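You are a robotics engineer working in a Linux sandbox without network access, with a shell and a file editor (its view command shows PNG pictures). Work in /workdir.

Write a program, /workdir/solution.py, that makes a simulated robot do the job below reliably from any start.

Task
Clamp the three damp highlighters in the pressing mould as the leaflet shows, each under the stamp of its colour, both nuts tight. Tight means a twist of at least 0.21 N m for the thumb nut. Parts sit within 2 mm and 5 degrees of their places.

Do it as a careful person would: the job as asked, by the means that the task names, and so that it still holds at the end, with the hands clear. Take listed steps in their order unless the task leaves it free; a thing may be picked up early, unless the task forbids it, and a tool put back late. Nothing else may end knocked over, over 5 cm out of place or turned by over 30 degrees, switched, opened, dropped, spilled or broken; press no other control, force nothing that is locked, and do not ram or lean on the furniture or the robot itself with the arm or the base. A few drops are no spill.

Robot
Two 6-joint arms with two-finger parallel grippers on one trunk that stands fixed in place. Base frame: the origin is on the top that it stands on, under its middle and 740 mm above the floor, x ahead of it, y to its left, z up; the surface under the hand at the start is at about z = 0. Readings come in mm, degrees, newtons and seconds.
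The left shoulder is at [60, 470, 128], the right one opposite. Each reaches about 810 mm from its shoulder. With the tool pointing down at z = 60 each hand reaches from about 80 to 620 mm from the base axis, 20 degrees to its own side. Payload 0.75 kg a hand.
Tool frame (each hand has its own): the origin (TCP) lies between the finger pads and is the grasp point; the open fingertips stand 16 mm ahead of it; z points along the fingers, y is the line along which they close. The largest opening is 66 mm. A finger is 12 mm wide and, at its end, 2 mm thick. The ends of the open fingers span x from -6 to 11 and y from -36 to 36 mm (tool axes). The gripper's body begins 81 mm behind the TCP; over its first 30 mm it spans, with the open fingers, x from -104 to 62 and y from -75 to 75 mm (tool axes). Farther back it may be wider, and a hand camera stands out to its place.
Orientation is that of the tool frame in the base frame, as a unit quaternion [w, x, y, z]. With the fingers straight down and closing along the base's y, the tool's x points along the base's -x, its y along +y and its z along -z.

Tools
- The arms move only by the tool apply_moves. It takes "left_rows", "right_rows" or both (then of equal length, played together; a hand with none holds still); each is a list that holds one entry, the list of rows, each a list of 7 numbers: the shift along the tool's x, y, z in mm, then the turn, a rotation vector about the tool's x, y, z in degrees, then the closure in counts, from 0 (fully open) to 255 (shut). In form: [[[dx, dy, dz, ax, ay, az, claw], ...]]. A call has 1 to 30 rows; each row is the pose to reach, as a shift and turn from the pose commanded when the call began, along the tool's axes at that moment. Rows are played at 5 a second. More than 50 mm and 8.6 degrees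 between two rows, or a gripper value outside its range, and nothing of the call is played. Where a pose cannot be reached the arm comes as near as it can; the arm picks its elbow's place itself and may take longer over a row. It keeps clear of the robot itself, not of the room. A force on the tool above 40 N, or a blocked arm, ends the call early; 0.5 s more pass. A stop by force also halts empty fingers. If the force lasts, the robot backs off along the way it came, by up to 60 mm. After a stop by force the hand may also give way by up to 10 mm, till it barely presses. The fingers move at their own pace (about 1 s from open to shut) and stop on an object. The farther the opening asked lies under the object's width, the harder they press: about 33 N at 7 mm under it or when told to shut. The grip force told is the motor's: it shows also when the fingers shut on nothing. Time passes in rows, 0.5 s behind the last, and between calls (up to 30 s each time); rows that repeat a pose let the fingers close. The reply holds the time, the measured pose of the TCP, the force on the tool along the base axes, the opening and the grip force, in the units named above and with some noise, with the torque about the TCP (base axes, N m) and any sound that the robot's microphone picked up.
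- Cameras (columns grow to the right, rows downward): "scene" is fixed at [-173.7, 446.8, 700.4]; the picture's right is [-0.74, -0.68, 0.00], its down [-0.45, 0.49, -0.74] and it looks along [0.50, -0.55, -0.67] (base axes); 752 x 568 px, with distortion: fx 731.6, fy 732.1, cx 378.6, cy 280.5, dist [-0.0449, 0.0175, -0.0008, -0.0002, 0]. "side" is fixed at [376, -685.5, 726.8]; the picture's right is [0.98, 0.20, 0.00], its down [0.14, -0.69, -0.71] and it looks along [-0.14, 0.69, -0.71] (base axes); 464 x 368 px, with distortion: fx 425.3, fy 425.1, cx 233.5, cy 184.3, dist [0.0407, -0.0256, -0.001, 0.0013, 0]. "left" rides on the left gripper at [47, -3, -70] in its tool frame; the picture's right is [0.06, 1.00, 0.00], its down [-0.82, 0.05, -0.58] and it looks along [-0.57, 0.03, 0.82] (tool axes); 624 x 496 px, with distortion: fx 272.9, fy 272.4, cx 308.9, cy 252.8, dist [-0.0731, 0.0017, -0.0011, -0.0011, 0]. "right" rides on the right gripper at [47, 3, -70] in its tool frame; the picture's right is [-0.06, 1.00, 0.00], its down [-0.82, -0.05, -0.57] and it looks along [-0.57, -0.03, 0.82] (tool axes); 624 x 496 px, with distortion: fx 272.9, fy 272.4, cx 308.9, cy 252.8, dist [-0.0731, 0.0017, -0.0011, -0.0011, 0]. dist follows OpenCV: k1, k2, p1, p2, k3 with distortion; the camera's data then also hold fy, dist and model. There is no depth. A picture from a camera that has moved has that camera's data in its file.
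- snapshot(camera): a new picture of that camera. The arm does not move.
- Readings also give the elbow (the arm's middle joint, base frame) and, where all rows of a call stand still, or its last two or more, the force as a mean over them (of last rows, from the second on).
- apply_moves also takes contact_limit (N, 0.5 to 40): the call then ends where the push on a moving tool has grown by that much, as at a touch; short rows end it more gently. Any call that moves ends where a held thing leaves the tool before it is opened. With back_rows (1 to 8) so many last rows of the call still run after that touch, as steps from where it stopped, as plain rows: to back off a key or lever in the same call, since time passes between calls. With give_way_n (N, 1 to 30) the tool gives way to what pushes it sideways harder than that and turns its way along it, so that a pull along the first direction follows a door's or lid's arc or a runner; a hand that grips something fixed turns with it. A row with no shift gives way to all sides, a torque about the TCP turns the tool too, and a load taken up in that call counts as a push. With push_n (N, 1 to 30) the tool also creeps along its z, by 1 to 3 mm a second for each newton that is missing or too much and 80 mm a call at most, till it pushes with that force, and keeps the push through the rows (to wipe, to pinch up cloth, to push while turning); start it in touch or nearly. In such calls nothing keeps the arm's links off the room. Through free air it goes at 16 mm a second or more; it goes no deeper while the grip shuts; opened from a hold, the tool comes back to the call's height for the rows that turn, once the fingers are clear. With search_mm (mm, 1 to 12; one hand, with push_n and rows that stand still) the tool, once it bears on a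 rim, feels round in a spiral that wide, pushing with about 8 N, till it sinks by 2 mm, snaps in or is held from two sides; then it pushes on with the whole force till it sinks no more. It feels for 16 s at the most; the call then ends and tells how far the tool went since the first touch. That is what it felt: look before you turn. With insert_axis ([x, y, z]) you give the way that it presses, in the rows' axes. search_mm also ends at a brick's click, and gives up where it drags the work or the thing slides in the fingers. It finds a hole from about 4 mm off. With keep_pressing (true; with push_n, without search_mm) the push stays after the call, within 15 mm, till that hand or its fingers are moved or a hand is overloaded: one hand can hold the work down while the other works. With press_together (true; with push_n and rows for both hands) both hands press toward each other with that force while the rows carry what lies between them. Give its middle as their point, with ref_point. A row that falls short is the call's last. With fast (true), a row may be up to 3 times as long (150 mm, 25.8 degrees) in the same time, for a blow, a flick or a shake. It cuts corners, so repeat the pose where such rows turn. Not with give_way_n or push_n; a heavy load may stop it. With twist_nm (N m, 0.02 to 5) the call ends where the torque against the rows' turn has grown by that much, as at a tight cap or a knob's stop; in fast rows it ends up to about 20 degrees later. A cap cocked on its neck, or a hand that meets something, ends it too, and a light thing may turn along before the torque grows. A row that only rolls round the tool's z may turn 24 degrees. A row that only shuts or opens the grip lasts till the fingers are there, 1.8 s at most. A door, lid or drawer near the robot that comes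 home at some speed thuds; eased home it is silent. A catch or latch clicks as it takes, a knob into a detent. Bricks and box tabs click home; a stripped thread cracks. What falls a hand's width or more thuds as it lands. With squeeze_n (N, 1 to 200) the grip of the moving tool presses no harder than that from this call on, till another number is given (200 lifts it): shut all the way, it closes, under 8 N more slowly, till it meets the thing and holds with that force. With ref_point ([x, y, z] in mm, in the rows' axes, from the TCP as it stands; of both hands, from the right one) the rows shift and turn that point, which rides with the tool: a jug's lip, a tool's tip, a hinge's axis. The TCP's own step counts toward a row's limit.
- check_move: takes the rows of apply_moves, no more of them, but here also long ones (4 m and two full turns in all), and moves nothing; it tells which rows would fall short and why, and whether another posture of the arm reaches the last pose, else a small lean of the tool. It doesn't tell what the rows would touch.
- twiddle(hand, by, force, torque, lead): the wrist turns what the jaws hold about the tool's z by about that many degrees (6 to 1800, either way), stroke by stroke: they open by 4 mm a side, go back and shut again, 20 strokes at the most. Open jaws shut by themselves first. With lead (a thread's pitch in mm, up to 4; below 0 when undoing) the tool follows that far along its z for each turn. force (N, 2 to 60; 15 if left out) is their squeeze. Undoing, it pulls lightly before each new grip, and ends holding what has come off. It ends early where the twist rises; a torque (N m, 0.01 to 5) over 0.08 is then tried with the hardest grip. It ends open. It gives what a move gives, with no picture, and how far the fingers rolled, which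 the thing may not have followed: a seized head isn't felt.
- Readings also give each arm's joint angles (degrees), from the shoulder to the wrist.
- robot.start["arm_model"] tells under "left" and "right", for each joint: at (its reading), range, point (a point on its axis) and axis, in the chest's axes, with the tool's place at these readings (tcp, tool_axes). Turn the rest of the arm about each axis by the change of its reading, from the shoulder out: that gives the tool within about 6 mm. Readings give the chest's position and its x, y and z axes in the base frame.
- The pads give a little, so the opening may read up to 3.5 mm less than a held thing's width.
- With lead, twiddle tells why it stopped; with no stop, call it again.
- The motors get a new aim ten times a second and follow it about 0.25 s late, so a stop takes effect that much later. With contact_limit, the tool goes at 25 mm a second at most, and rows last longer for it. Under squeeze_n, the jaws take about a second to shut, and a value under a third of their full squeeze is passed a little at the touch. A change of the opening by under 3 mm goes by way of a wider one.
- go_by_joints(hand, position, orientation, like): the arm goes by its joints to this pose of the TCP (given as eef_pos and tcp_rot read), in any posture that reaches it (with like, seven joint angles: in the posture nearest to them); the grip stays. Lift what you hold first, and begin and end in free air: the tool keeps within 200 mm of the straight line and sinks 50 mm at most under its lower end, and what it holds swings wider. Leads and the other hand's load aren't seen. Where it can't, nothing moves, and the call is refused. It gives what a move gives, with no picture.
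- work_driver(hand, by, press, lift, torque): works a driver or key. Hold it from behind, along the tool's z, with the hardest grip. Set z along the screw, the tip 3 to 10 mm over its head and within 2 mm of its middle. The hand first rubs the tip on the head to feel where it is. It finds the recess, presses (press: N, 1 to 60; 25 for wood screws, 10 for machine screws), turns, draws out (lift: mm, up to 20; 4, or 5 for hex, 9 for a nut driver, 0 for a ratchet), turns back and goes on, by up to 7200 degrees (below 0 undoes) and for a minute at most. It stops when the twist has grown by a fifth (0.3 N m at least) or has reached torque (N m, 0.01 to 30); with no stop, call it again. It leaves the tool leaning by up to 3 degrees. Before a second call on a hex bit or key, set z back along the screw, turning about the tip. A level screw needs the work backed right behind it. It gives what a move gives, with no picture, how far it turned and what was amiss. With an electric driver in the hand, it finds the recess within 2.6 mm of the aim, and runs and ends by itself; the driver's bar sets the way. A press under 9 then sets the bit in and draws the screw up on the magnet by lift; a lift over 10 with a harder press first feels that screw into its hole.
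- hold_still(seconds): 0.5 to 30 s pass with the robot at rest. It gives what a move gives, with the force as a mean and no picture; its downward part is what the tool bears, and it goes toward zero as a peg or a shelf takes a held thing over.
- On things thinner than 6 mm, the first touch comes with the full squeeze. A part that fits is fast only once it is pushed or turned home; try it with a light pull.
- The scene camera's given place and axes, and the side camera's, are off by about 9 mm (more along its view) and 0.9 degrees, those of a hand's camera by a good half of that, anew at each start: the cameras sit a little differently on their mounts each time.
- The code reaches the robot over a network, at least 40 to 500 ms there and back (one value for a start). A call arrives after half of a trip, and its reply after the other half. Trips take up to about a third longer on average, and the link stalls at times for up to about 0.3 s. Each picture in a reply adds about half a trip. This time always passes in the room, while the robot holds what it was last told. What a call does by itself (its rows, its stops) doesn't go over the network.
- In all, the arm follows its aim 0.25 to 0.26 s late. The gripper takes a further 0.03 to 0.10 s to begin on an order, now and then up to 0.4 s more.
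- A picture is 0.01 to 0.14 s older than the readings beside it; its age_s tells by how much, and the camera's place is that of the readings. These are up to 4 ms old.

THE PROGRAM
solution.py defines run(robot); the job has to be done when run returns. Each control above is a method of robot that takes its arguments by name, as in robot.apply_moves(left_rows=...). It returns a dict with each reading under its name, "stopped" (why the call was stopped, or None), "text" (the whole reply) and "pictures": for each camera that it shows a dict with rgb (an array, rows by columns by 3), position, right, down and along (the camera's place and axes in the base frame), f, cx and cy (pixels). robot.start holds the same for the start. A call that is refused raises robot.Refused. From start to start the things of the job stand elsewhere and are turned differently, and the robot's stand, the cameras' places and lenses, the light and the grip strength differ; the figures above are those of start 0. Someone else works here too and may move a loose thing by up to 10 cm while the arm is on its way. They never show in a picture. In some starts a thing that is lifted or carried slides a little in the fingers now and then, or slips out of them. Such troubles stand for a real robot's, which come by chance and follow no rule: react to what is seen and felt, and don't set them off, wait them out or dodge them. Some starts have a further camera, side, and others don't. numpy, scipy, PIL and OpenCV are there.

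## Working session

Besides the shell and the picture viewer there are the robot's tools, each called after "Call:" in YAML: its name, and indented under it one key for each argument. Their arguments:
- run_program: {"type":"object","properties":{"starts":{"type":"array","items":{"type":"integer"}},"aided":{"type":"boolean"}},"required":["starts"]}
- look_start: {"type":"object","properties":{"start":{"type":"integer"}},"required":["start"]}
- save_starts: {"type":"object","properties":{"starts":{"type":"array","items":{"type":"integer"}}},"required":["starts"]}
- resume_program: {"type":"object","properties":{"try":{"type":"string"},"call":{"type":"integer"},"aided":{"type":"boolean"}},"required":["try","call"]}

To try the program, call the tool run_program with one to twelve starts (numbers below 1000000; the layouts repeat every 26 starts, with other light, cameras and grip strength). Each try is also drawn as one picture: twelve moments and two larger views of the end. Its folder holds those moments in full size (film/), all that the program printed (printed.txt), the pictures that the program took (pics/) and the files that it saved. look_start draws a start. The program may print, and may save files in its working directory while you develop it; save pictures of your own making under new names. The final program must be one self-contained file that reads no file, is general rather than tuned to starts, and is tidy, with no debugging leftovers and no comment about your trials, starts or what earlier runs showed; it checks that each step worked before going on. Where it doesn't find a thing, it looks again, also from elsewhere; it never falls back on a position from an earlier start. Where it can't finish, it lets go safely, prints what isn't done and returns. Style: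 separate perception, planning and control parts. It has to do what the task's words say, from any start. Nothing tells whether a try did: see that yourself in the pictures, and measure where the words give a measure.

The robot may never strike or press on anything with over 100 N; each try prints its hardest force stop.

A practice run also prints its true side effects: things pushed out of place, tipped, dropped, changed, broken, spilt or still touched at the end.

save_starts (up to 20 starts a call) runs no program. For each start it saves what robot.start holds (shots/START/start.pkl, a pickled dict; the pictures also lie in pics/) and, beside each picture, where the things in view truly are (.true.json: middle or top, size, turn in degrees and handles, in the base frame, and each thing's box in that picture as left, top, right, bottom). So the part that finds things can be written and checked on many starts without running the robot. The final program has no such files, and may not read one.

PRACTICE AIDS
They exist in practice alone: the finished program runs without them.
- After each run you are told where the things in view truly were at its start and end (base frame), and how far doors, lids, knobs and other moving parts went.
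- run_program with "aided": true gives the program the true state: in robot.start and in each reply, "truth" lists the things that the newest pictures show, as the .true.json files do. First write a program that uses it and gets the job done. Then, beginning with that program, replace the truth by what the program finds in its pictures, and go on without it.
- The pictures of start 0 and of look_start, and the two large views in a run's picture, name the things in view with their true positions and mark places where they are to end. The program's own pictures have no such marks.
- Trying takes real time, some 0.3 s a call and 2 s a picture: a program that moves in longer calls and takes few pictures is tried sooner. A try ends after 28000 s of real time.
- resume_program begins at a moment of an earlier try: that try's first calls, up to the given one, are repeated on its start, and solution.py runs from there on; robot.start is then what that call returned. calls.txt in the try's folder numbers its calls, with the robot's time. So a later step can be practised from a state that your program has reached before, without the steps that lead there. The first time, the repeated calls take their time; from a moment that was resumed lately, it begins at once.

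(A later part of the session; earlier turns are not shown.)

```bash
cd /workdir; cat src/g_job.py; cat dev/hooks.py; cat dev/n1.py; cat dev/lg.py dev/lib.py dev/v.py dev/z.py
```

```text
# --------------------------------------------------------------------------------------
# The job
# --------------------------------------------------------------------------------------

OVERVIEWS = {"right": [(340, -260, 250, 0), (300, -110, 170, 80), (170, -250, 250, 0)],
             "left": [(330, 170, 250, 0), (300, 130, 170, -80), (170, 170, 250, 0)]}
PARKED = {"right": (220, -330, 200, 20), "left": (220, 330, 200, -20)}


class Job:
    def __init__(self, robot):
        self.link, self.scene = Link(robot), Scene(robot.start)
        self.planner = Planner(self.scene)
        self.arms = {hand: Arm(self.link, self.scene.eyes[hand], self.planner) for hand in HANDS}
        self.steps = assembly_steps(self.scene)

    def park(self, hand):
        arm, goal = self.arms[hand], tool_pose(*PARKED[hand])
        if distance(arm.tool(), goal) > 30:
            arm.travel(goal)

    def use(self, hand):
        for other in HANDS:
            if other != hand:
                self.park(other)
        self.last_arm = self.arms[hand]
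        return self.arms[hand]

    def look(self, arm):
        picture = arm.picture()
        self.scene.register(picture)
        return picture

    def survey(self):
        scene, start = self.scene, self.link.reply
        pictures = [Picture(scene.eyes[hand], start["pictures"][hand], start) for hand in HANDS]
        for hand in ("left", "right"):
            arm = self.arms[hand]
            for view in OVERVIEWS[hand]:
                arm.move([tool_pose(*view)], 32.0)
                pictures.append(arm.picture())
            arm.move([tool_pose(*PARKED[hand])], 32.0)
        if not scene.calibrate(pictures):
            raise Failure("the mould was not found")
        coarse = Plan(pictures, WORKSPACE, scene.ground, 4)
        for thing in (scene.leaflet, scene.plate, scene.bar):
            scene.find(thing, coarse)
        fine = Plan(pictures, WORKSPACE, scene.ground, 2)
        for thing in [*scene.pans.values(), *scene.stamps.values(), *scene.nuts]:
            scene.find(thing, fine)
        for pan in scene.pans.values():
            if pan.pose is not None and pan.pose[2, 3] > BOARD_TOP + 4:
                scene.pedestals.append(Thing("pedestal", pedestal_shape(),
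                                             level_pose(*pan.pose[:2, 3], BOARD_TOP)))

    def choose(self, step):
        """The hand, grip and part's frame for taking the part, and where it is to go next."""
        seat = self.scene.mould.pose @ step.seat
        direct = self.planner.transfer(step, step.part.pose, seat, step.entry + 15)
        if direct[0] < 30 and not self.scene.is_tipped(step.part):
            return *direct[1:], None
        options = [] if self.scene.is_tipped(step.part) else [(direct[0], *direct[1:], None)]
        for spot in self.planner.free_spots(step.part):
            first = self.planner.transfer(step, step.part.pose, spot, 15)
            second = self.planner.transfer(step, spot, seat, step.entry + 15)
            options.append((first[0] + second[0] + 10, *first[1:], spot))
        best = min(options, key=lambda option: option[0], default=(np.inf,))
        if not np.isfinite(best[0]):
            raise Failure("the " + step.part.name + " is out of reach")
        return best[1:]

    def pick(self, step):
        scene, part, handling = self.scene, step.part, step.handling
        hand, grip, frame, spot = self.choose(step)
        arm = self.use(hand)
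        arm.set_opening(handling.opening, 200)
        above = part.shape.height - handling.tip_height
        arm.travel(self.planner.within_reach(hand, shifted(frame @ grip, z=above + 65)))
        pictures = [self.look(arm)]
        if not scene.find(part, Plan(pictures, scene.window(part, 130), scene.ground,
                                     2 if len(part.shape.yaws) == 1 else 4)):
            raise Setback("the " + part.name + " is not where it was")
        for gap in (14, None):
            frame = self.planner.best_turn(hand, part.pose, grip, step, handling.opening, 35)[1]
            if gap:
                arm.travel(shifted(frame @ grip, *(above + gap) * frame[:3, 2]))
                pictures.append(self.look(arm))
                if scene.relocate(part, pictures) < 0.6:
                    raise Setback("the " + part.name + " has moved")
        goal = frame @ grip
        arm.move([shifted(goal, *(above + 4) * frame[:3, 2])], 8)
        arm.settle(shifted(goal, *(above + 4) * frame[:3, 2]), 0.9, 2)
        arm.move([goal], 6)
        arm.settle(goal, 0.7, 2)
        arm.set_opening(0, handling.squeeze)
        if abs(arm.opening() + 1 - handling.width) > 4:
            arm.set_opening(handling.opening, 200)
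            raise Setback("the " + part.name + " was missed")
        part.pose, part.holder, arm.held = inverse(arm.tool()) @ frame, hand, part
        arm.move([shifted(goal, z=14)], 8)
        scene.relocate_held(part, self.look(arm))
        return arm, spot

    def put(self, arm, step, target, entry):
        """Lowers the held part into a frame that target() gives, and lets go of it."""
        scene, part, handling = self.scene, step.part, step.handling
        frame = self.planner.best_turn(arm.hand, target(), inverse(part.pose), step,
                                       handling.width + 8, entry + 8)[1]
        turn = inverse(target()) @ frame

        def tool(height):
            return shifted(target() @ turn @ inverse(part.pose), z=height)

        arm.travel(tool(entry + 14))
        scene.relocate_held(part, self.look(arm))
        arm.move([tool(entry + 4)], 6)
        scene.relocate_held(part, self.look(arm))
        arm.follow([tool(entry + 2)])
        arm.settle(tool(entry + 2), 0.5, 5)
        arm.move([tool(-5)], 3, free=False)
        self.sunk = difference(arm.tool() @ part.pose, target() @ turn)
        if step.handling is NUT_GRIP and entry == 0:
            self.link.call("twiddle", hand=arm.hand, by=1800, lead=1.25, torque=0.3)
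            self.link.call("twiddle", hand=arm.hand, by=1800, lead=1.25, torque=0.3)
            self.link.call("twiddle", hand=arm.hand, by=1800, lead=1.25, torque=0.3)
            arm.forget_command()
        part.pose, part.holder, arm.held = arm.tool() @ part.pose, None, None
        arm.set_opening(handling.width + 8, 200)
        arm.move([shifted(arm.tool(), z=part.shape.height + 35)], 10)
        scene.relocate(part, [self.look(arm)], (3, 3, 2, 3, 3, 2))

    def recover(self, step):
        part, scene = step.part, self.scene
        arm = self.last_arm
        if part.holder:
            part.pose, part.holder, arm.held = arm.tool() @ part.pose, None, None
        arm.set_opening(step.handling.opening, 200)
        tool = arm.tool()
        arm.move([self.planner.within_reach(arm.hand, pose((*tool[:2, 3], max(tool[2, 3], 150)), tool[:3, :3]))], 15)
        window = scene.window(Frame(tool), 160)
        if not scene.find(part, Plan([self.look(arm)], window, scene.ground, 2 if len(part.shape.yaws) == 1 else 4)):
            raise Failure("the " + part.name + " is lost")

    def install(self, step):
        for _ in range(6):
            try:
                arm, spot = self.pick(step)
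                if spot is None:
                    return self.put(arm, step, lambda: self.scene.mould.pose @ step.seat, step.entry)
                self.put(arm, step, lambda: spot, 0.1)
            except Setback as setback:
                print(setback)
                self.recover(step)
        raise Failure("the " + step.part.name + " could not be seated")

    def work(self):
        self.survey()
        for step in self.steps:
            self.install(step)
        for hand in HANDS:
            self.park(hand)


def run(robot):
    Job(robot).work()

# ---- development hooks (not part of the final program) ----
import pickle as _pk, time as _tm, traceback as _tb
np.set_printoptions(suppress=True,precision=1,linewidth=220)
cv2.setNumThreads(1)
_D={'truth':{},'job':None,'n':0,'out':[], 'save':True}
def say(*a):
    j=_D['job']; line=f"[{_D['n']} {j.link.reply['time_s'] if j else 0:.0f}s] "+' '.join(f'{x:.2f}' if isinstance(x,(float,np.floating)) else str(x) for x in a)
    _D['out'].append(line)
    if _D.get('echo'): print(line)
class _Spy:
    def __init__(s,robot): s.r=robot; s.start=robot.start; s.Refused=robot.Refused; s.log=[]
    def __getattr__(s,name):
        def f(**kw):
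            _D['n']+=1
            try: r=getattr(s.r,name)(**kw)
            except s.r.Refused as e:
                s.log.append((name,kw,('refused',str(e)))); say('REFUSED',name,e); raise
            c={k:v for k,v in r.items() if k!='pictures'}
            c['pictures']={k:{**p,'rgb':cv2.imencode('.png',p['rgb'])[1]} for k,p in r.get('pictures',{}).items()} if _D['save'] else {}
            s.log.append((name,kw,c))
            if r.get('truth'): _D['truth']=r['truth']
            extra=(r['text'].split('time_s')[0]+' '.join(r['text'].split('chest axes')[-1].split('\n')[1:])).strip() if name!='snapshot' else ''
            if r.get('stopped') or (extra and extra not in _D.setdefault('seen',set())) or name not in('apply_moves','snapshot'):
                say('reply',name,r.get('stopped'),'|',extra[:400]); _D.setdefault('seen',set()).add(extra)
            return r
        return f
def _wrap(cls,name,after):
    if not hasattr(cls,name): return
    old=getattr(cls,name)
    def new(self,*a,**k):
        r=old(self,*a,**k); after(self,r,*a,**k); return r
    setattr(cls,name,new)
def _p(P): return 'None' if P is None else f"{P[:3,3]} yaw {yaw_of(P):.1f} tilt {P[:2,2]/RAD}"
def _true(t):
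    nm=t.name.replace('first ','').replace('second ','')
    L=[x for x in _D['truth'] if nm in x['name'] and 'centre' in x]
    if not L or t.pose is None: return ''
    P=_D['job'].arms[t.holder].tool()@t.pose if t.holder else t.pose
    c=transform(P,(0,0,t.shape.height/2)); x=min(L,key=lambda x:np.linalg.norm(np.array(x['centre'])-c))
    return f"| est-true {c-x['centre']} ttilt {x.get('tilt')} tz {x.get('foot_top_z')}"
def _shot(t,pic,tag):
    if _D.get('draw'): _D['draw'](t,pic,tag)
def _held(t): return pose(turn=DOWN)@t.pose
_wrap(Scene,'find',lambda s,r,t,plan,*a,**k:(say('find',t.name,_p(t.pose),_true(t)),_shot(t,plan.pictures[-1],'find')))
_wrap(Scene,'relocate',lambda s,r,t,pics,*a,**k:(say(' reloc',t.name,r,_p(t.pose),'in mould',(inverse(s.mould.pose)@t.pose)[:3,3],_true(t)),_shot(t,pics[-1],'reloc')))
_wrap(Scene,'relocate_held',lambda s,r,t,pic,*a,**k:(say(' held',t.name,r,_p(_held(t)),'w',pic.opening,_true(t)),_shot(t,pic,'held')))
_wrap(Scene,'calibrate',lambda s,r,*a:say('calib',r,_p(s.mould.pose)))
_wrap(Job,'choose',lambda s,r,step,*a,**k:say('choose',step.part.name,r[0],'lean',round(tilt_of(r[1]@pose(turn=DOWN))),'spot',None if r[3] is None else r[3][:2,3]))
_wrap(Job,'put',lambda s,r,*a,**k:say(' sunk',getattr(s,'sunk',None)))
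_wrap(Arm,'follow',lambda s,r,goals,*a,**k:_D.get('moves') and say('   move',s.hand,len(goals),goals[-1][:3,3],'err',difference(s.tool(),goals[-1]),'F',s.link.reply[s.hand+'_contact_force']))
_oi=Job.__init__
def _ni(self,robot): _oi(self,robot); _D['job']=self
Job.__init__=_ni
def _state(j):
    s=j.scene
    return dict(n=_D['n'],start=_D['start'],things={t.name:t.pose for t in [s.board,s.mould,s.leaflet]+s.parts},ped=[p.pose for p in s.pedestals],cov=s.estimate.covariance,
        eyes={h:(e.error.values,e.mount.pose,e.grey) for h,e in s.eyes.items()},arms={h:(a.command,a.side,a.friction.learnt,a.claw) for h,a in j.arms.items()})
def _restore(j,d):
    s=j.scene
    for t in [s.board,s.mould,s.leaflet]+s.parts: t.pose=d['things'][t.name]
    s.pedestals=[Thing('pedestal',pedestal_shape(),p) for p in d['ped']]; s.estimate.covariance=d['cov']
    for h,e in s.eyes.items(): e.error.values,e.mount.pose,e.grey=d['eyes'][h]
    for h,a in j.arms.items():
        c,a.side,l,a.claw=d['arms'][h]
        if isinstance(l,dict): a.command,a.friction.learnt=c,l
        else: K=a.kinematics; a.command=K.solve(K.forward(a.command)@inverse(K.forward(a.joints()))@K.forward(c),c)
_oin=Job.install
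def _nin(self,step,*a,**k):
    _D.setdefault('ck',{}).setdefault(self.steps.index(step),_pk.loads(_pk.dumps(_state(self)))); say('=== STEP',self.steps.index(step),step.part.name,'cpu',_tm.process_time())
    return _oin(self,step,*a,**k)
Job.install=_nin
def resumed(robot,path,k):
    d=_pk.load(open(path,'rb'))[k]; now=robot.start; robot.start=d['start']; _D['start']=d['start']; _D['n']=d['n']
    j=Job(robot); _restore(j,d); j.link.reply=now if 'left_eef_pos' in now else j.link.call('hold_still',seconds=0.5); return j
_run=run
def run(robot):
    spy=_Spy(robot); t0=_tm.process_time(); _D['moves']=True
    _D['start']={**robot.start,'pictures':{h:p for h,p in robot.start['pictures'].items() if h in HANDS}}
    try: _run(spy)
    except Exception: say(_tb.format_exc()); print(_tb.format_exc()[-400:])
    finally:
        say('cpu',_tm.process_time()-t0)
        if _D['save']:
            open('trace.txt','w').write('\n'.join(_D['out'])+'\n'); _pk.dump((robot.start,spy.log),open('log.pkl','wb')); _pk.dump(_D.get('ck'),open('ck.pkl','wb'))

def _run(robot):
    j=resumed(robot,'/workdir/runs/009_start4/ck.pkl',8); sc=j.scene; step=j.steps[8]; nut=step.part
    step.seat=pose((87,0,STUD_TOP)); arm=j.use('right')
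    grip=grip_of(NUT_GRIP,0)
    frame=j.planner.best_turn('right',nut.pose,grip,step,46,35)[1]
    arm.set_opening(46); arm.travel(shifted(frame@grip,z=45)); sc.relocate(nut,[j.look(arm)])
    frame=j.planner.best_turn('right',nut.pose,grip,step,46,35)[1]
    arm.creep(frame@grip,(0,0,10),(18,15,0),0.6); arm.relax(); arm.set_opening(0,20)
    nut.pose,nut.holder,arm.held=inverse(arm.tool())@frame,'right',nut
    arm.move([shifted(arm.tool(),z=14)],8); sc.refine(nut,[j.look(arm)],(2,.5,1,.3,.3,.1),4); say('inhand',_p(_held(nut)),_true(nut))
    def goal():
        S=sc.mould.pose@step.seat; T=tool_pose(0,0,0,j.planner.bearing('right',S[:3,3])+140); return shifted(T,*(S[:3,3]-transform(T,nut.pose[:3,3])))
    arm.travel(shifted(goal(),z=12)); sc.refine(nut,[j.look(arm)],(2,.5,1,.3,.3,.1),4); say('inhand',_p(_held(nut)),_true(nut),arm.joints())
    arm.creep(goal(),nut.pose[:3,3],(7,4.5,3,2),0.45)
    def rep(tag,pic=False):
        if pic: j.look(arm)
        t=[x for x in _D['truth'] if 'nut' in x['name'] and x['centre'][2]>50 or 'mould base' in x['name']] if pic else []
        print(tag,f"{j.link.reply['time_s']:.0f}s",(inverse(sc.mould.pose@step.seat)@arm.tool()@pose(FINGERTIP*(0,0,1)))[:3,3],'j6 %.1f'%arm.joints()[5],'F',arm.reading('contact_force'),'Mz',arm.reading('moment')[2],'w',arm.opening(),arm.reading('grip_force'),j.link.reply['stopped'] and j.link.reply['stopped'][:70],[(x['centre'],x['yaw'],x['tilt']) for x in t])
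    rep('hover',True)
    for z in(-1,-3,-5,-7):
        arm.move([arm.leaning(shifted(goal(),z=z),nut.pose[:3,3])],2,0); rep(f'push{z}',z==-7)
    for k in range(11):
        ok=arm.roll(150-arm.joints()[5],20,twist_nm=0.1); rep('turned')
        if not ok: break
        arm.relax(); arm.set_opening(38); rep('open',True); arm.roll(-150-arm.joints()[5],24); arm.set_opening(0,12); 
    for k in range(16):
        if arm.joints()[5]>160: arm.relax(); arm.set_opening(38); arm.roll(-200,24); arm.set_opening(0,12)
        if k==8: arm.set_opening(38); arm.set_opening(0,30)
        arm.roll(8,4); rep('fine',k%4==3)
    arm.relax(); arm.set_opening(38); arm.move([shifted(arm.tool(),z=30)],8); rep('end',True)
exec(open('/workdir/dev/lib.py').read())
_C={}
def load(run):
    if run not in _C:
        _C.clear(); st,log=pickle.load(open(f'/workdir/runs/{run}/log.pkl','rb')); _C[run]=st,log,pickle.load(open(f'/workdir/runs/{run}/ck.pkl','rb'))
    return _C[run]
def rgb_of(run,n):
    r=load(run)[1][n-1][2]; h,p=list(r['pictures'].items())[0]; return cv2.imdecode(p['rgb'],1)
def scene_at(run,n):
    st,log,ck=load(run); d=max([c for c in ck.values() if c['n']<=n] or [ck[0]],key=lambda c:c['n']); s=Scene(st)
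    for t in [s.board,s.mould,s.leaflet]+s.parts: t.pose=None if d['things'][t.name] is None else d['things'][t.name].copy()
    s.estimate.covariance=d['cov'].copy()
    for h,e in s.eyes.items(): e.error.values,e.mount.pose,e.grey=[x.copy() for x in d['eyes'][h]]
    return s
def pic_at(run,n,s=None,reg=True):
    st,log,ck=load(run); s=s or scene_at(run,n); name,kw,r=log[n-1]; assert name=='snapshot',name
    h=kw['camera']; p=dict(r['pictures'][h]); p['rgb']=cv2.imdecode(p['rgb'],1)
    prev=next(l[2] for l in log[n-2::-1] if l[0]!='snapshot' and isinstance(l[2],dict))
    pic=Picture(s.eyes[h],p,prev)
    if reg: s.register(pic); pic.refresh()
    return s,pic,r.get('truth')
def crop(im,c,r,sc):
    x,y=int(c[0]),int(c[1]); im=cv2.copyMakeBorder(im,r,r,r,r,cv2.BORDER_CONSTANT); return cv2.resize(im[y:y+2*r,x:x+2*r],None,fx=sc,fy=sc,interpolation=cv2.INTER_CUBIC)
def label(im,t):
    im=np.ascontiguousarray(im); cv2.putText(im,str(t),(4,14),0,0.5,(255,255,0),1,cv2.LINE_AA); return im
import glob,pickle,time,sys,json,os
for _f in sorted(glob.glob('/workdir/src/*.py')): exec(compile(open(_f).read(),_f,'exec'))
from PIL import Image
np.set_printoptions(suppress=True,precision=2,linewidth=220)
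def overlay(pic,things,others=(),sc=1.0,reach=3,gamma=True):
    im=np.clip(pic.rgb/pic.eye.grey*95,0,255).astype(np.uint8)
    im=cv2.resize(im,None,fx=sc,fy=sc,interpolation=cv2.INTER_CUBIC)
    for t in things:
        if t.pose is None: continue
        s=sight(pic,t,[o for o in others if o is not t and o.pose is not None],reach)
        for u,e in zip(pic.project(s.points)[0],s.errors):
            cv2.circle(im,tuple(np.round(((u+.5)*sc-.5)*16).astype(int)),14,(0,255,0) if abs(e)<1.2 else (255,255,0) if np.isfinite(e) else (255,0,0),-1,cv2.LINE_AA,4)
    return im
def sheet(ims,cols,name='t1'):
    h=max(i.shape[0] for i in ims); w=max(i.shape[1] for i in ims)
    W=np.zeros((h*((len(ims)+cols-1)//cols),w*cols,3),np.uint8)
    for j,i in enumerate(ims): W[j//cols*h:j//cols*h+i.shape[0],j%cols*w:j%cols*w+i.shape[1]]=i
    Image.fromarray(W).save(f'/workdir/pics/{name}.png')
SURV=(1,2,6,13,15,21,23,24)
def survey(S):
    d=pickle.load(open(f'/workdir/runs/007_start{S}/survey.pkl','rb')); st=d['start']
    eyes={h:Eye(st,h) for h in('left','right')}
    pics=[Picture(eyes[h],st['pictures'][h],st) for h in('right','left')]+[Picture(eyes[l['hand']],l['pic'],l['read']) for l in d['log']]
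    return st,eyes,pics
exec(open('/workdir/dev/lg.py').read())
ims=[]
for a in sys.argv[2:]:
    run,ns=a.split(':')
    for n in ns.split(','):
        im=rgb_of(run,int(n)); ims.append(label(np.clip(im[0:330,110:510]*1.25,0,255).astype(np.uint8),f'{run[-7:]} {n}'))
sheet(ims,int(sys.argv[1]))
exec(open('/workdir/dev/lg.py').read())
ims=[]
for a in sys.argv[3:]:
    run,ns=a.split(':')
    for n in ns.split(','):
        im=rgb_of(run,int(n)); g=np.clip((im/255.)**0.7*290,0,255).astype(np.uint8); ims.append(label(crop(g,(305,int(sys.argv[2])),75,2.6),f'{run[-7:]} {n}'))
sheet(ims,int(sys.argv[1]))
```

```bash
cd /workdir; ls runs; ls runs/010*; cat runs/010*/printed.txt | cut -c1-260; ls shots | head -40
```

```text
003_start0
004_start0
005_start0
005_start3
006_start3
007_start1
007_start13
007_start15
007_start2
007_start21
007_start23
007_start24
007_start6
008_start0
008_start2
009_start0
009_start2
009_start3
009_start4
009_start5
009_start7
010_start4
calls.txt
ck.pkl
film
film.png
log.pkl
pics
printed.txt
solution.py
trace.txt
hover 416s [ 0.2 -0.   3.8] j6 -139.3 F [-2.1, -3.7, -1.3] Mz 0.04 w 28.9 19.1 None [([296.0, -97.0, 93.0], -52.0, 1), ([295.0, -10.0, 46.0], -90.0, 0)]
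push-1 417s [-0.5  0.6  4.1] j6 -139.3 F [0.2, -0.1, 0.8] Mz 0.03 w 28.9 19.1 None []
push-3 418s [-0.1  0.2  2.6] j6 -139.4 F [1.4, -0.1, 3.9] Mz 0.02 w 28.9 19.7 None []
push-5 420s [ 0.2 -0.   0.1] j6 -139.4 F [0.5, -0.5, 0.1] Mz -0.01 w 28.9 18.7 None []
push-7 421s [ 0.4 -0.2 -1.9] j6 -139.4 F [0.7, -0.2, 6.3] Mz -0.03 w 28.4 18.5 None [([295.0, -97.0, 87.0], -53.0, 0), ([295.0, -10.0, 46.0], -90.0, 0)]
turned 425s [-0.2 -0.3 -2.9] j6 148.7 F [-0.7, -0.9, 4.0] Mz 0.03 w 28.2 17.3 None []
open 427s [ 0.1 -0.1 -2.5] j6 148.8 F [-0.9, -1.6, -1.0] Mz -0.04 w 38.3 0.0 None [([295.0, -97.0, 86.0], 17.0, 0), ([295.0, -10.0, 46.0], -90.0, 0)]
turned 436s [ 0.   0.1 -2.3] j6 149.2 F [2.1, 2.2, 0.0] Mz 0.03 w 28.6 9.7 None []
open 438s [ 0.7 -0.1 -1.9] j6 149.1 F [-0.8, -2.1, -1.2] Mz -0.03 w 37.6 0.1 None [([295.0, -97.0, 85.0], 77.0, 0), ([295.0, -10.0, 46.0], -90.0, 0)]
turned 446s [ 0.   0.  -1.8] j6 148.9 F [-0.4, 1.9, -0.1] Mz 0.03 w 28.6 9.9 None []
open 448s [ 0.4 -0.1 -1.3] j6 148.8 F [0.0, -0.6, -0.1] Mz -0.01 w 37.6 0.0 None [([295.0, -97.0, 84.0], 136.0, 0), ([295.0, -10.0, 46.0], -90.0, 0)]
turned 456s [ 0.3  0.2 -1. ] j6 149.1 F [1.6, 0.6, -1.4] Mz 0.07 w 28.9 9.6 None []
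open 458s [ 1.  -0.2 -0.7] j6 149.2 F [-1.8, -1.5, -1.8] Mz 0.01 w 37.6 0.0 None [([295.0, -97.0, 83.0], -164.0, 0), ([295.0, -10.0, 46.0], -90.0, 0)]
turned 467s [ 0.3  0.1 -0.7] j6 149.0 F [0.6, 1.3, 0.6] Mz 0.0 w 28.7 10.3 None []
open 468s [ 0.6 -0.2 -0.4] j6 148.9 F [-0.9, -1.2, -1.7] Mz 0.01 w 37.7 0.1 None [([295.0, -97.0, 82.0], -104.0, 0), ([295.0, -10.0, 46.0], -90.0, 0)]
turned 478s [-0.2  0.2 -0.3] j6 149.5 F [1.4, 1.5, -0.2] Mz 0.04 w 28.6 10.3 None []
open 480s [ 0.6 -0.2 -0. ] j6 149.3 F [-2.1, -1.5, -1.9] Mz -0.02 w 37.5 0.1 None [([295.0, -97.0, 81.0], -44.0, 0), ([295.0, -10.0, 46.0], -90.0, 0)]
turned 488s [-0.5 -0.3  0.6] j6 149.3 F [0.6, -1.5, -1.3] Mz 0.05 w 28.4 9.9 None []
open 490s [-0.4 -0.6  0.4] j6 149.2 F [-0.7, -0.6, -1.7] Mz -0.01 w 37.5 0.0 None [([295.0, -97.0, 80.0], 16.0, 0), ([295.0, -10.0, 46.0], -90.0, 0)]
turned 498s [0.6 0.  0.6] j6 149.3 F [0.6, 1.4, 0.8] Mz 0.05 w 29.0 10.2 None []
open 500s [ 0.3 -0.9  1. ] j6 149.5 F [-1.7, -1.8, -2.4] Mz 0.0 w 37.8 0.0 None [([295.0, -97.0, 79.0], 75.0, 0), ([295.0, -10.0, 46.0], -90.0, 0)]
turned 507s [ 0.3 -0.1  1.5] j6 -33.8 F [1.1, 1.8, 1.3] Mz -0.08 w 28.3 10.1 stopped in row 7 (right hand): the torque grew by the amount asked; th []
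fine 508s [-0.5 -0.2  1.6] j6 -27.1 F [2.4, 2.6, 3.1] Mz 0.09 w 28.4 10.2 None []
fine 509s [-0.5 -0.2  1.6] j6 -19.5 F [-0.9, -0.6, 0.7] Mz 0.1 w 28.4 9.8 None []
fine 511s [-0.4 -0.2  1.6] j6 -11.2 F [1.0, 0.6, -0.7] Mz 0.13 w 28.4 10.1 None []
fine 512s [-0.6 -0.1  1.7] j6 -3.2 F [-0.1, 0.3, -0.3] Mz 0.02 w 28.4 10.5 None [([295.0, -97.0, 78.0], -72.0, 0), ([295.0, -10.0, 46.0], -90.0, 0)]
fine 513s [-0.5 -0.1  1.6] j6 4.6 F [0.9, 1.2, 2.3] Mz 0.11 w 28.4 9.3 None []
fine 514s [-0.4 -0.1  1.6] j6 12.7 F [2.1, 1.4, 2.7] Mz 0.14 w 28.4 9.7 None []
fine 515s [-0.4 -0.1  1.5] j6 20.5 F [1.5, 1.4, 2.7] Mz 0.12 w 28.4 10.0 None []
fine 516s [-0.2  0.1  1.4] j6 28.8 F [0.6, 0.0, 2.1] Mz 0.07 w 28.4 9.8 None [([295.0, -97.0, 78.0], -104.0, 0), ([295.0, -10.0, 46.0], -90.0, 0)]
fine 519s [ 0.4 -0.3  1.6] j6 36.9 F [0.7, 0.4, -0.9] Mz 0.07 w 28.2 33.4 None []
fine 520s [ 0.3 -0.3  1.5] j6 44.9 F [0.9, 0.1, -0.2] Mz 0.08 w 28.2 33.0 None []
fine 521s [ 0.3 -0.3  1.5] j6 52.8 F [-0.9, -0.8, 0.1] Mz 0.08 w 28.2 33.0 None []
fine 522s [ 0.3 -0.3  1.3] j6 60.8 F [-0.3, -0.4, -0.2] Mz 0.11 w 28.2 32.8 None [([295.0, -97.0, 78.0], -136.0, 0), ([295.0, -10.0, 46.0], -90.0, 0)]
fine 523s [ 0.2 -0.3  1.3] j6 69.0 F [1.2, -0.8, -0.5] Mz 0.11 w 28.2 32.9 None []
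fine 524s [ 0.2 -0.3  1.3] j6 77.1 F [1.0, -0.4, 0.2] Mz 0.03 w 28.2 33.1 None []
fine 525s [ 0.2 -0.3  1.4] j6 84.9 F [0.4, -1.0, -0.5] Mz 0.03 w 28.2 33.2 None []
fine 526s [-0.2 -0.2  1.6] j6 92.9 F [0.6, 2.0, 2.8] Mz 0.05 w 28.2 32.8 None [([295.0, -97.0, 78.0], -168.0, 0), ([295.0, -10.0, 46.0], -90.0, 0)]
end 530s [-1.   0.2 41.2] j6 91.1 F [0.1, 1.2, -2.5] Mz -0.05 w 38.0 0.1 None [([295.0, -97.0, 78.0], -168.0, 0), ([295.0, -10.0, 46.0], -90.0, 0)]
0
1
10
11
12
13
14
15
16
17
18
19
2
20
21
22
23
24
25
3
4
5
6
7
8
9
```

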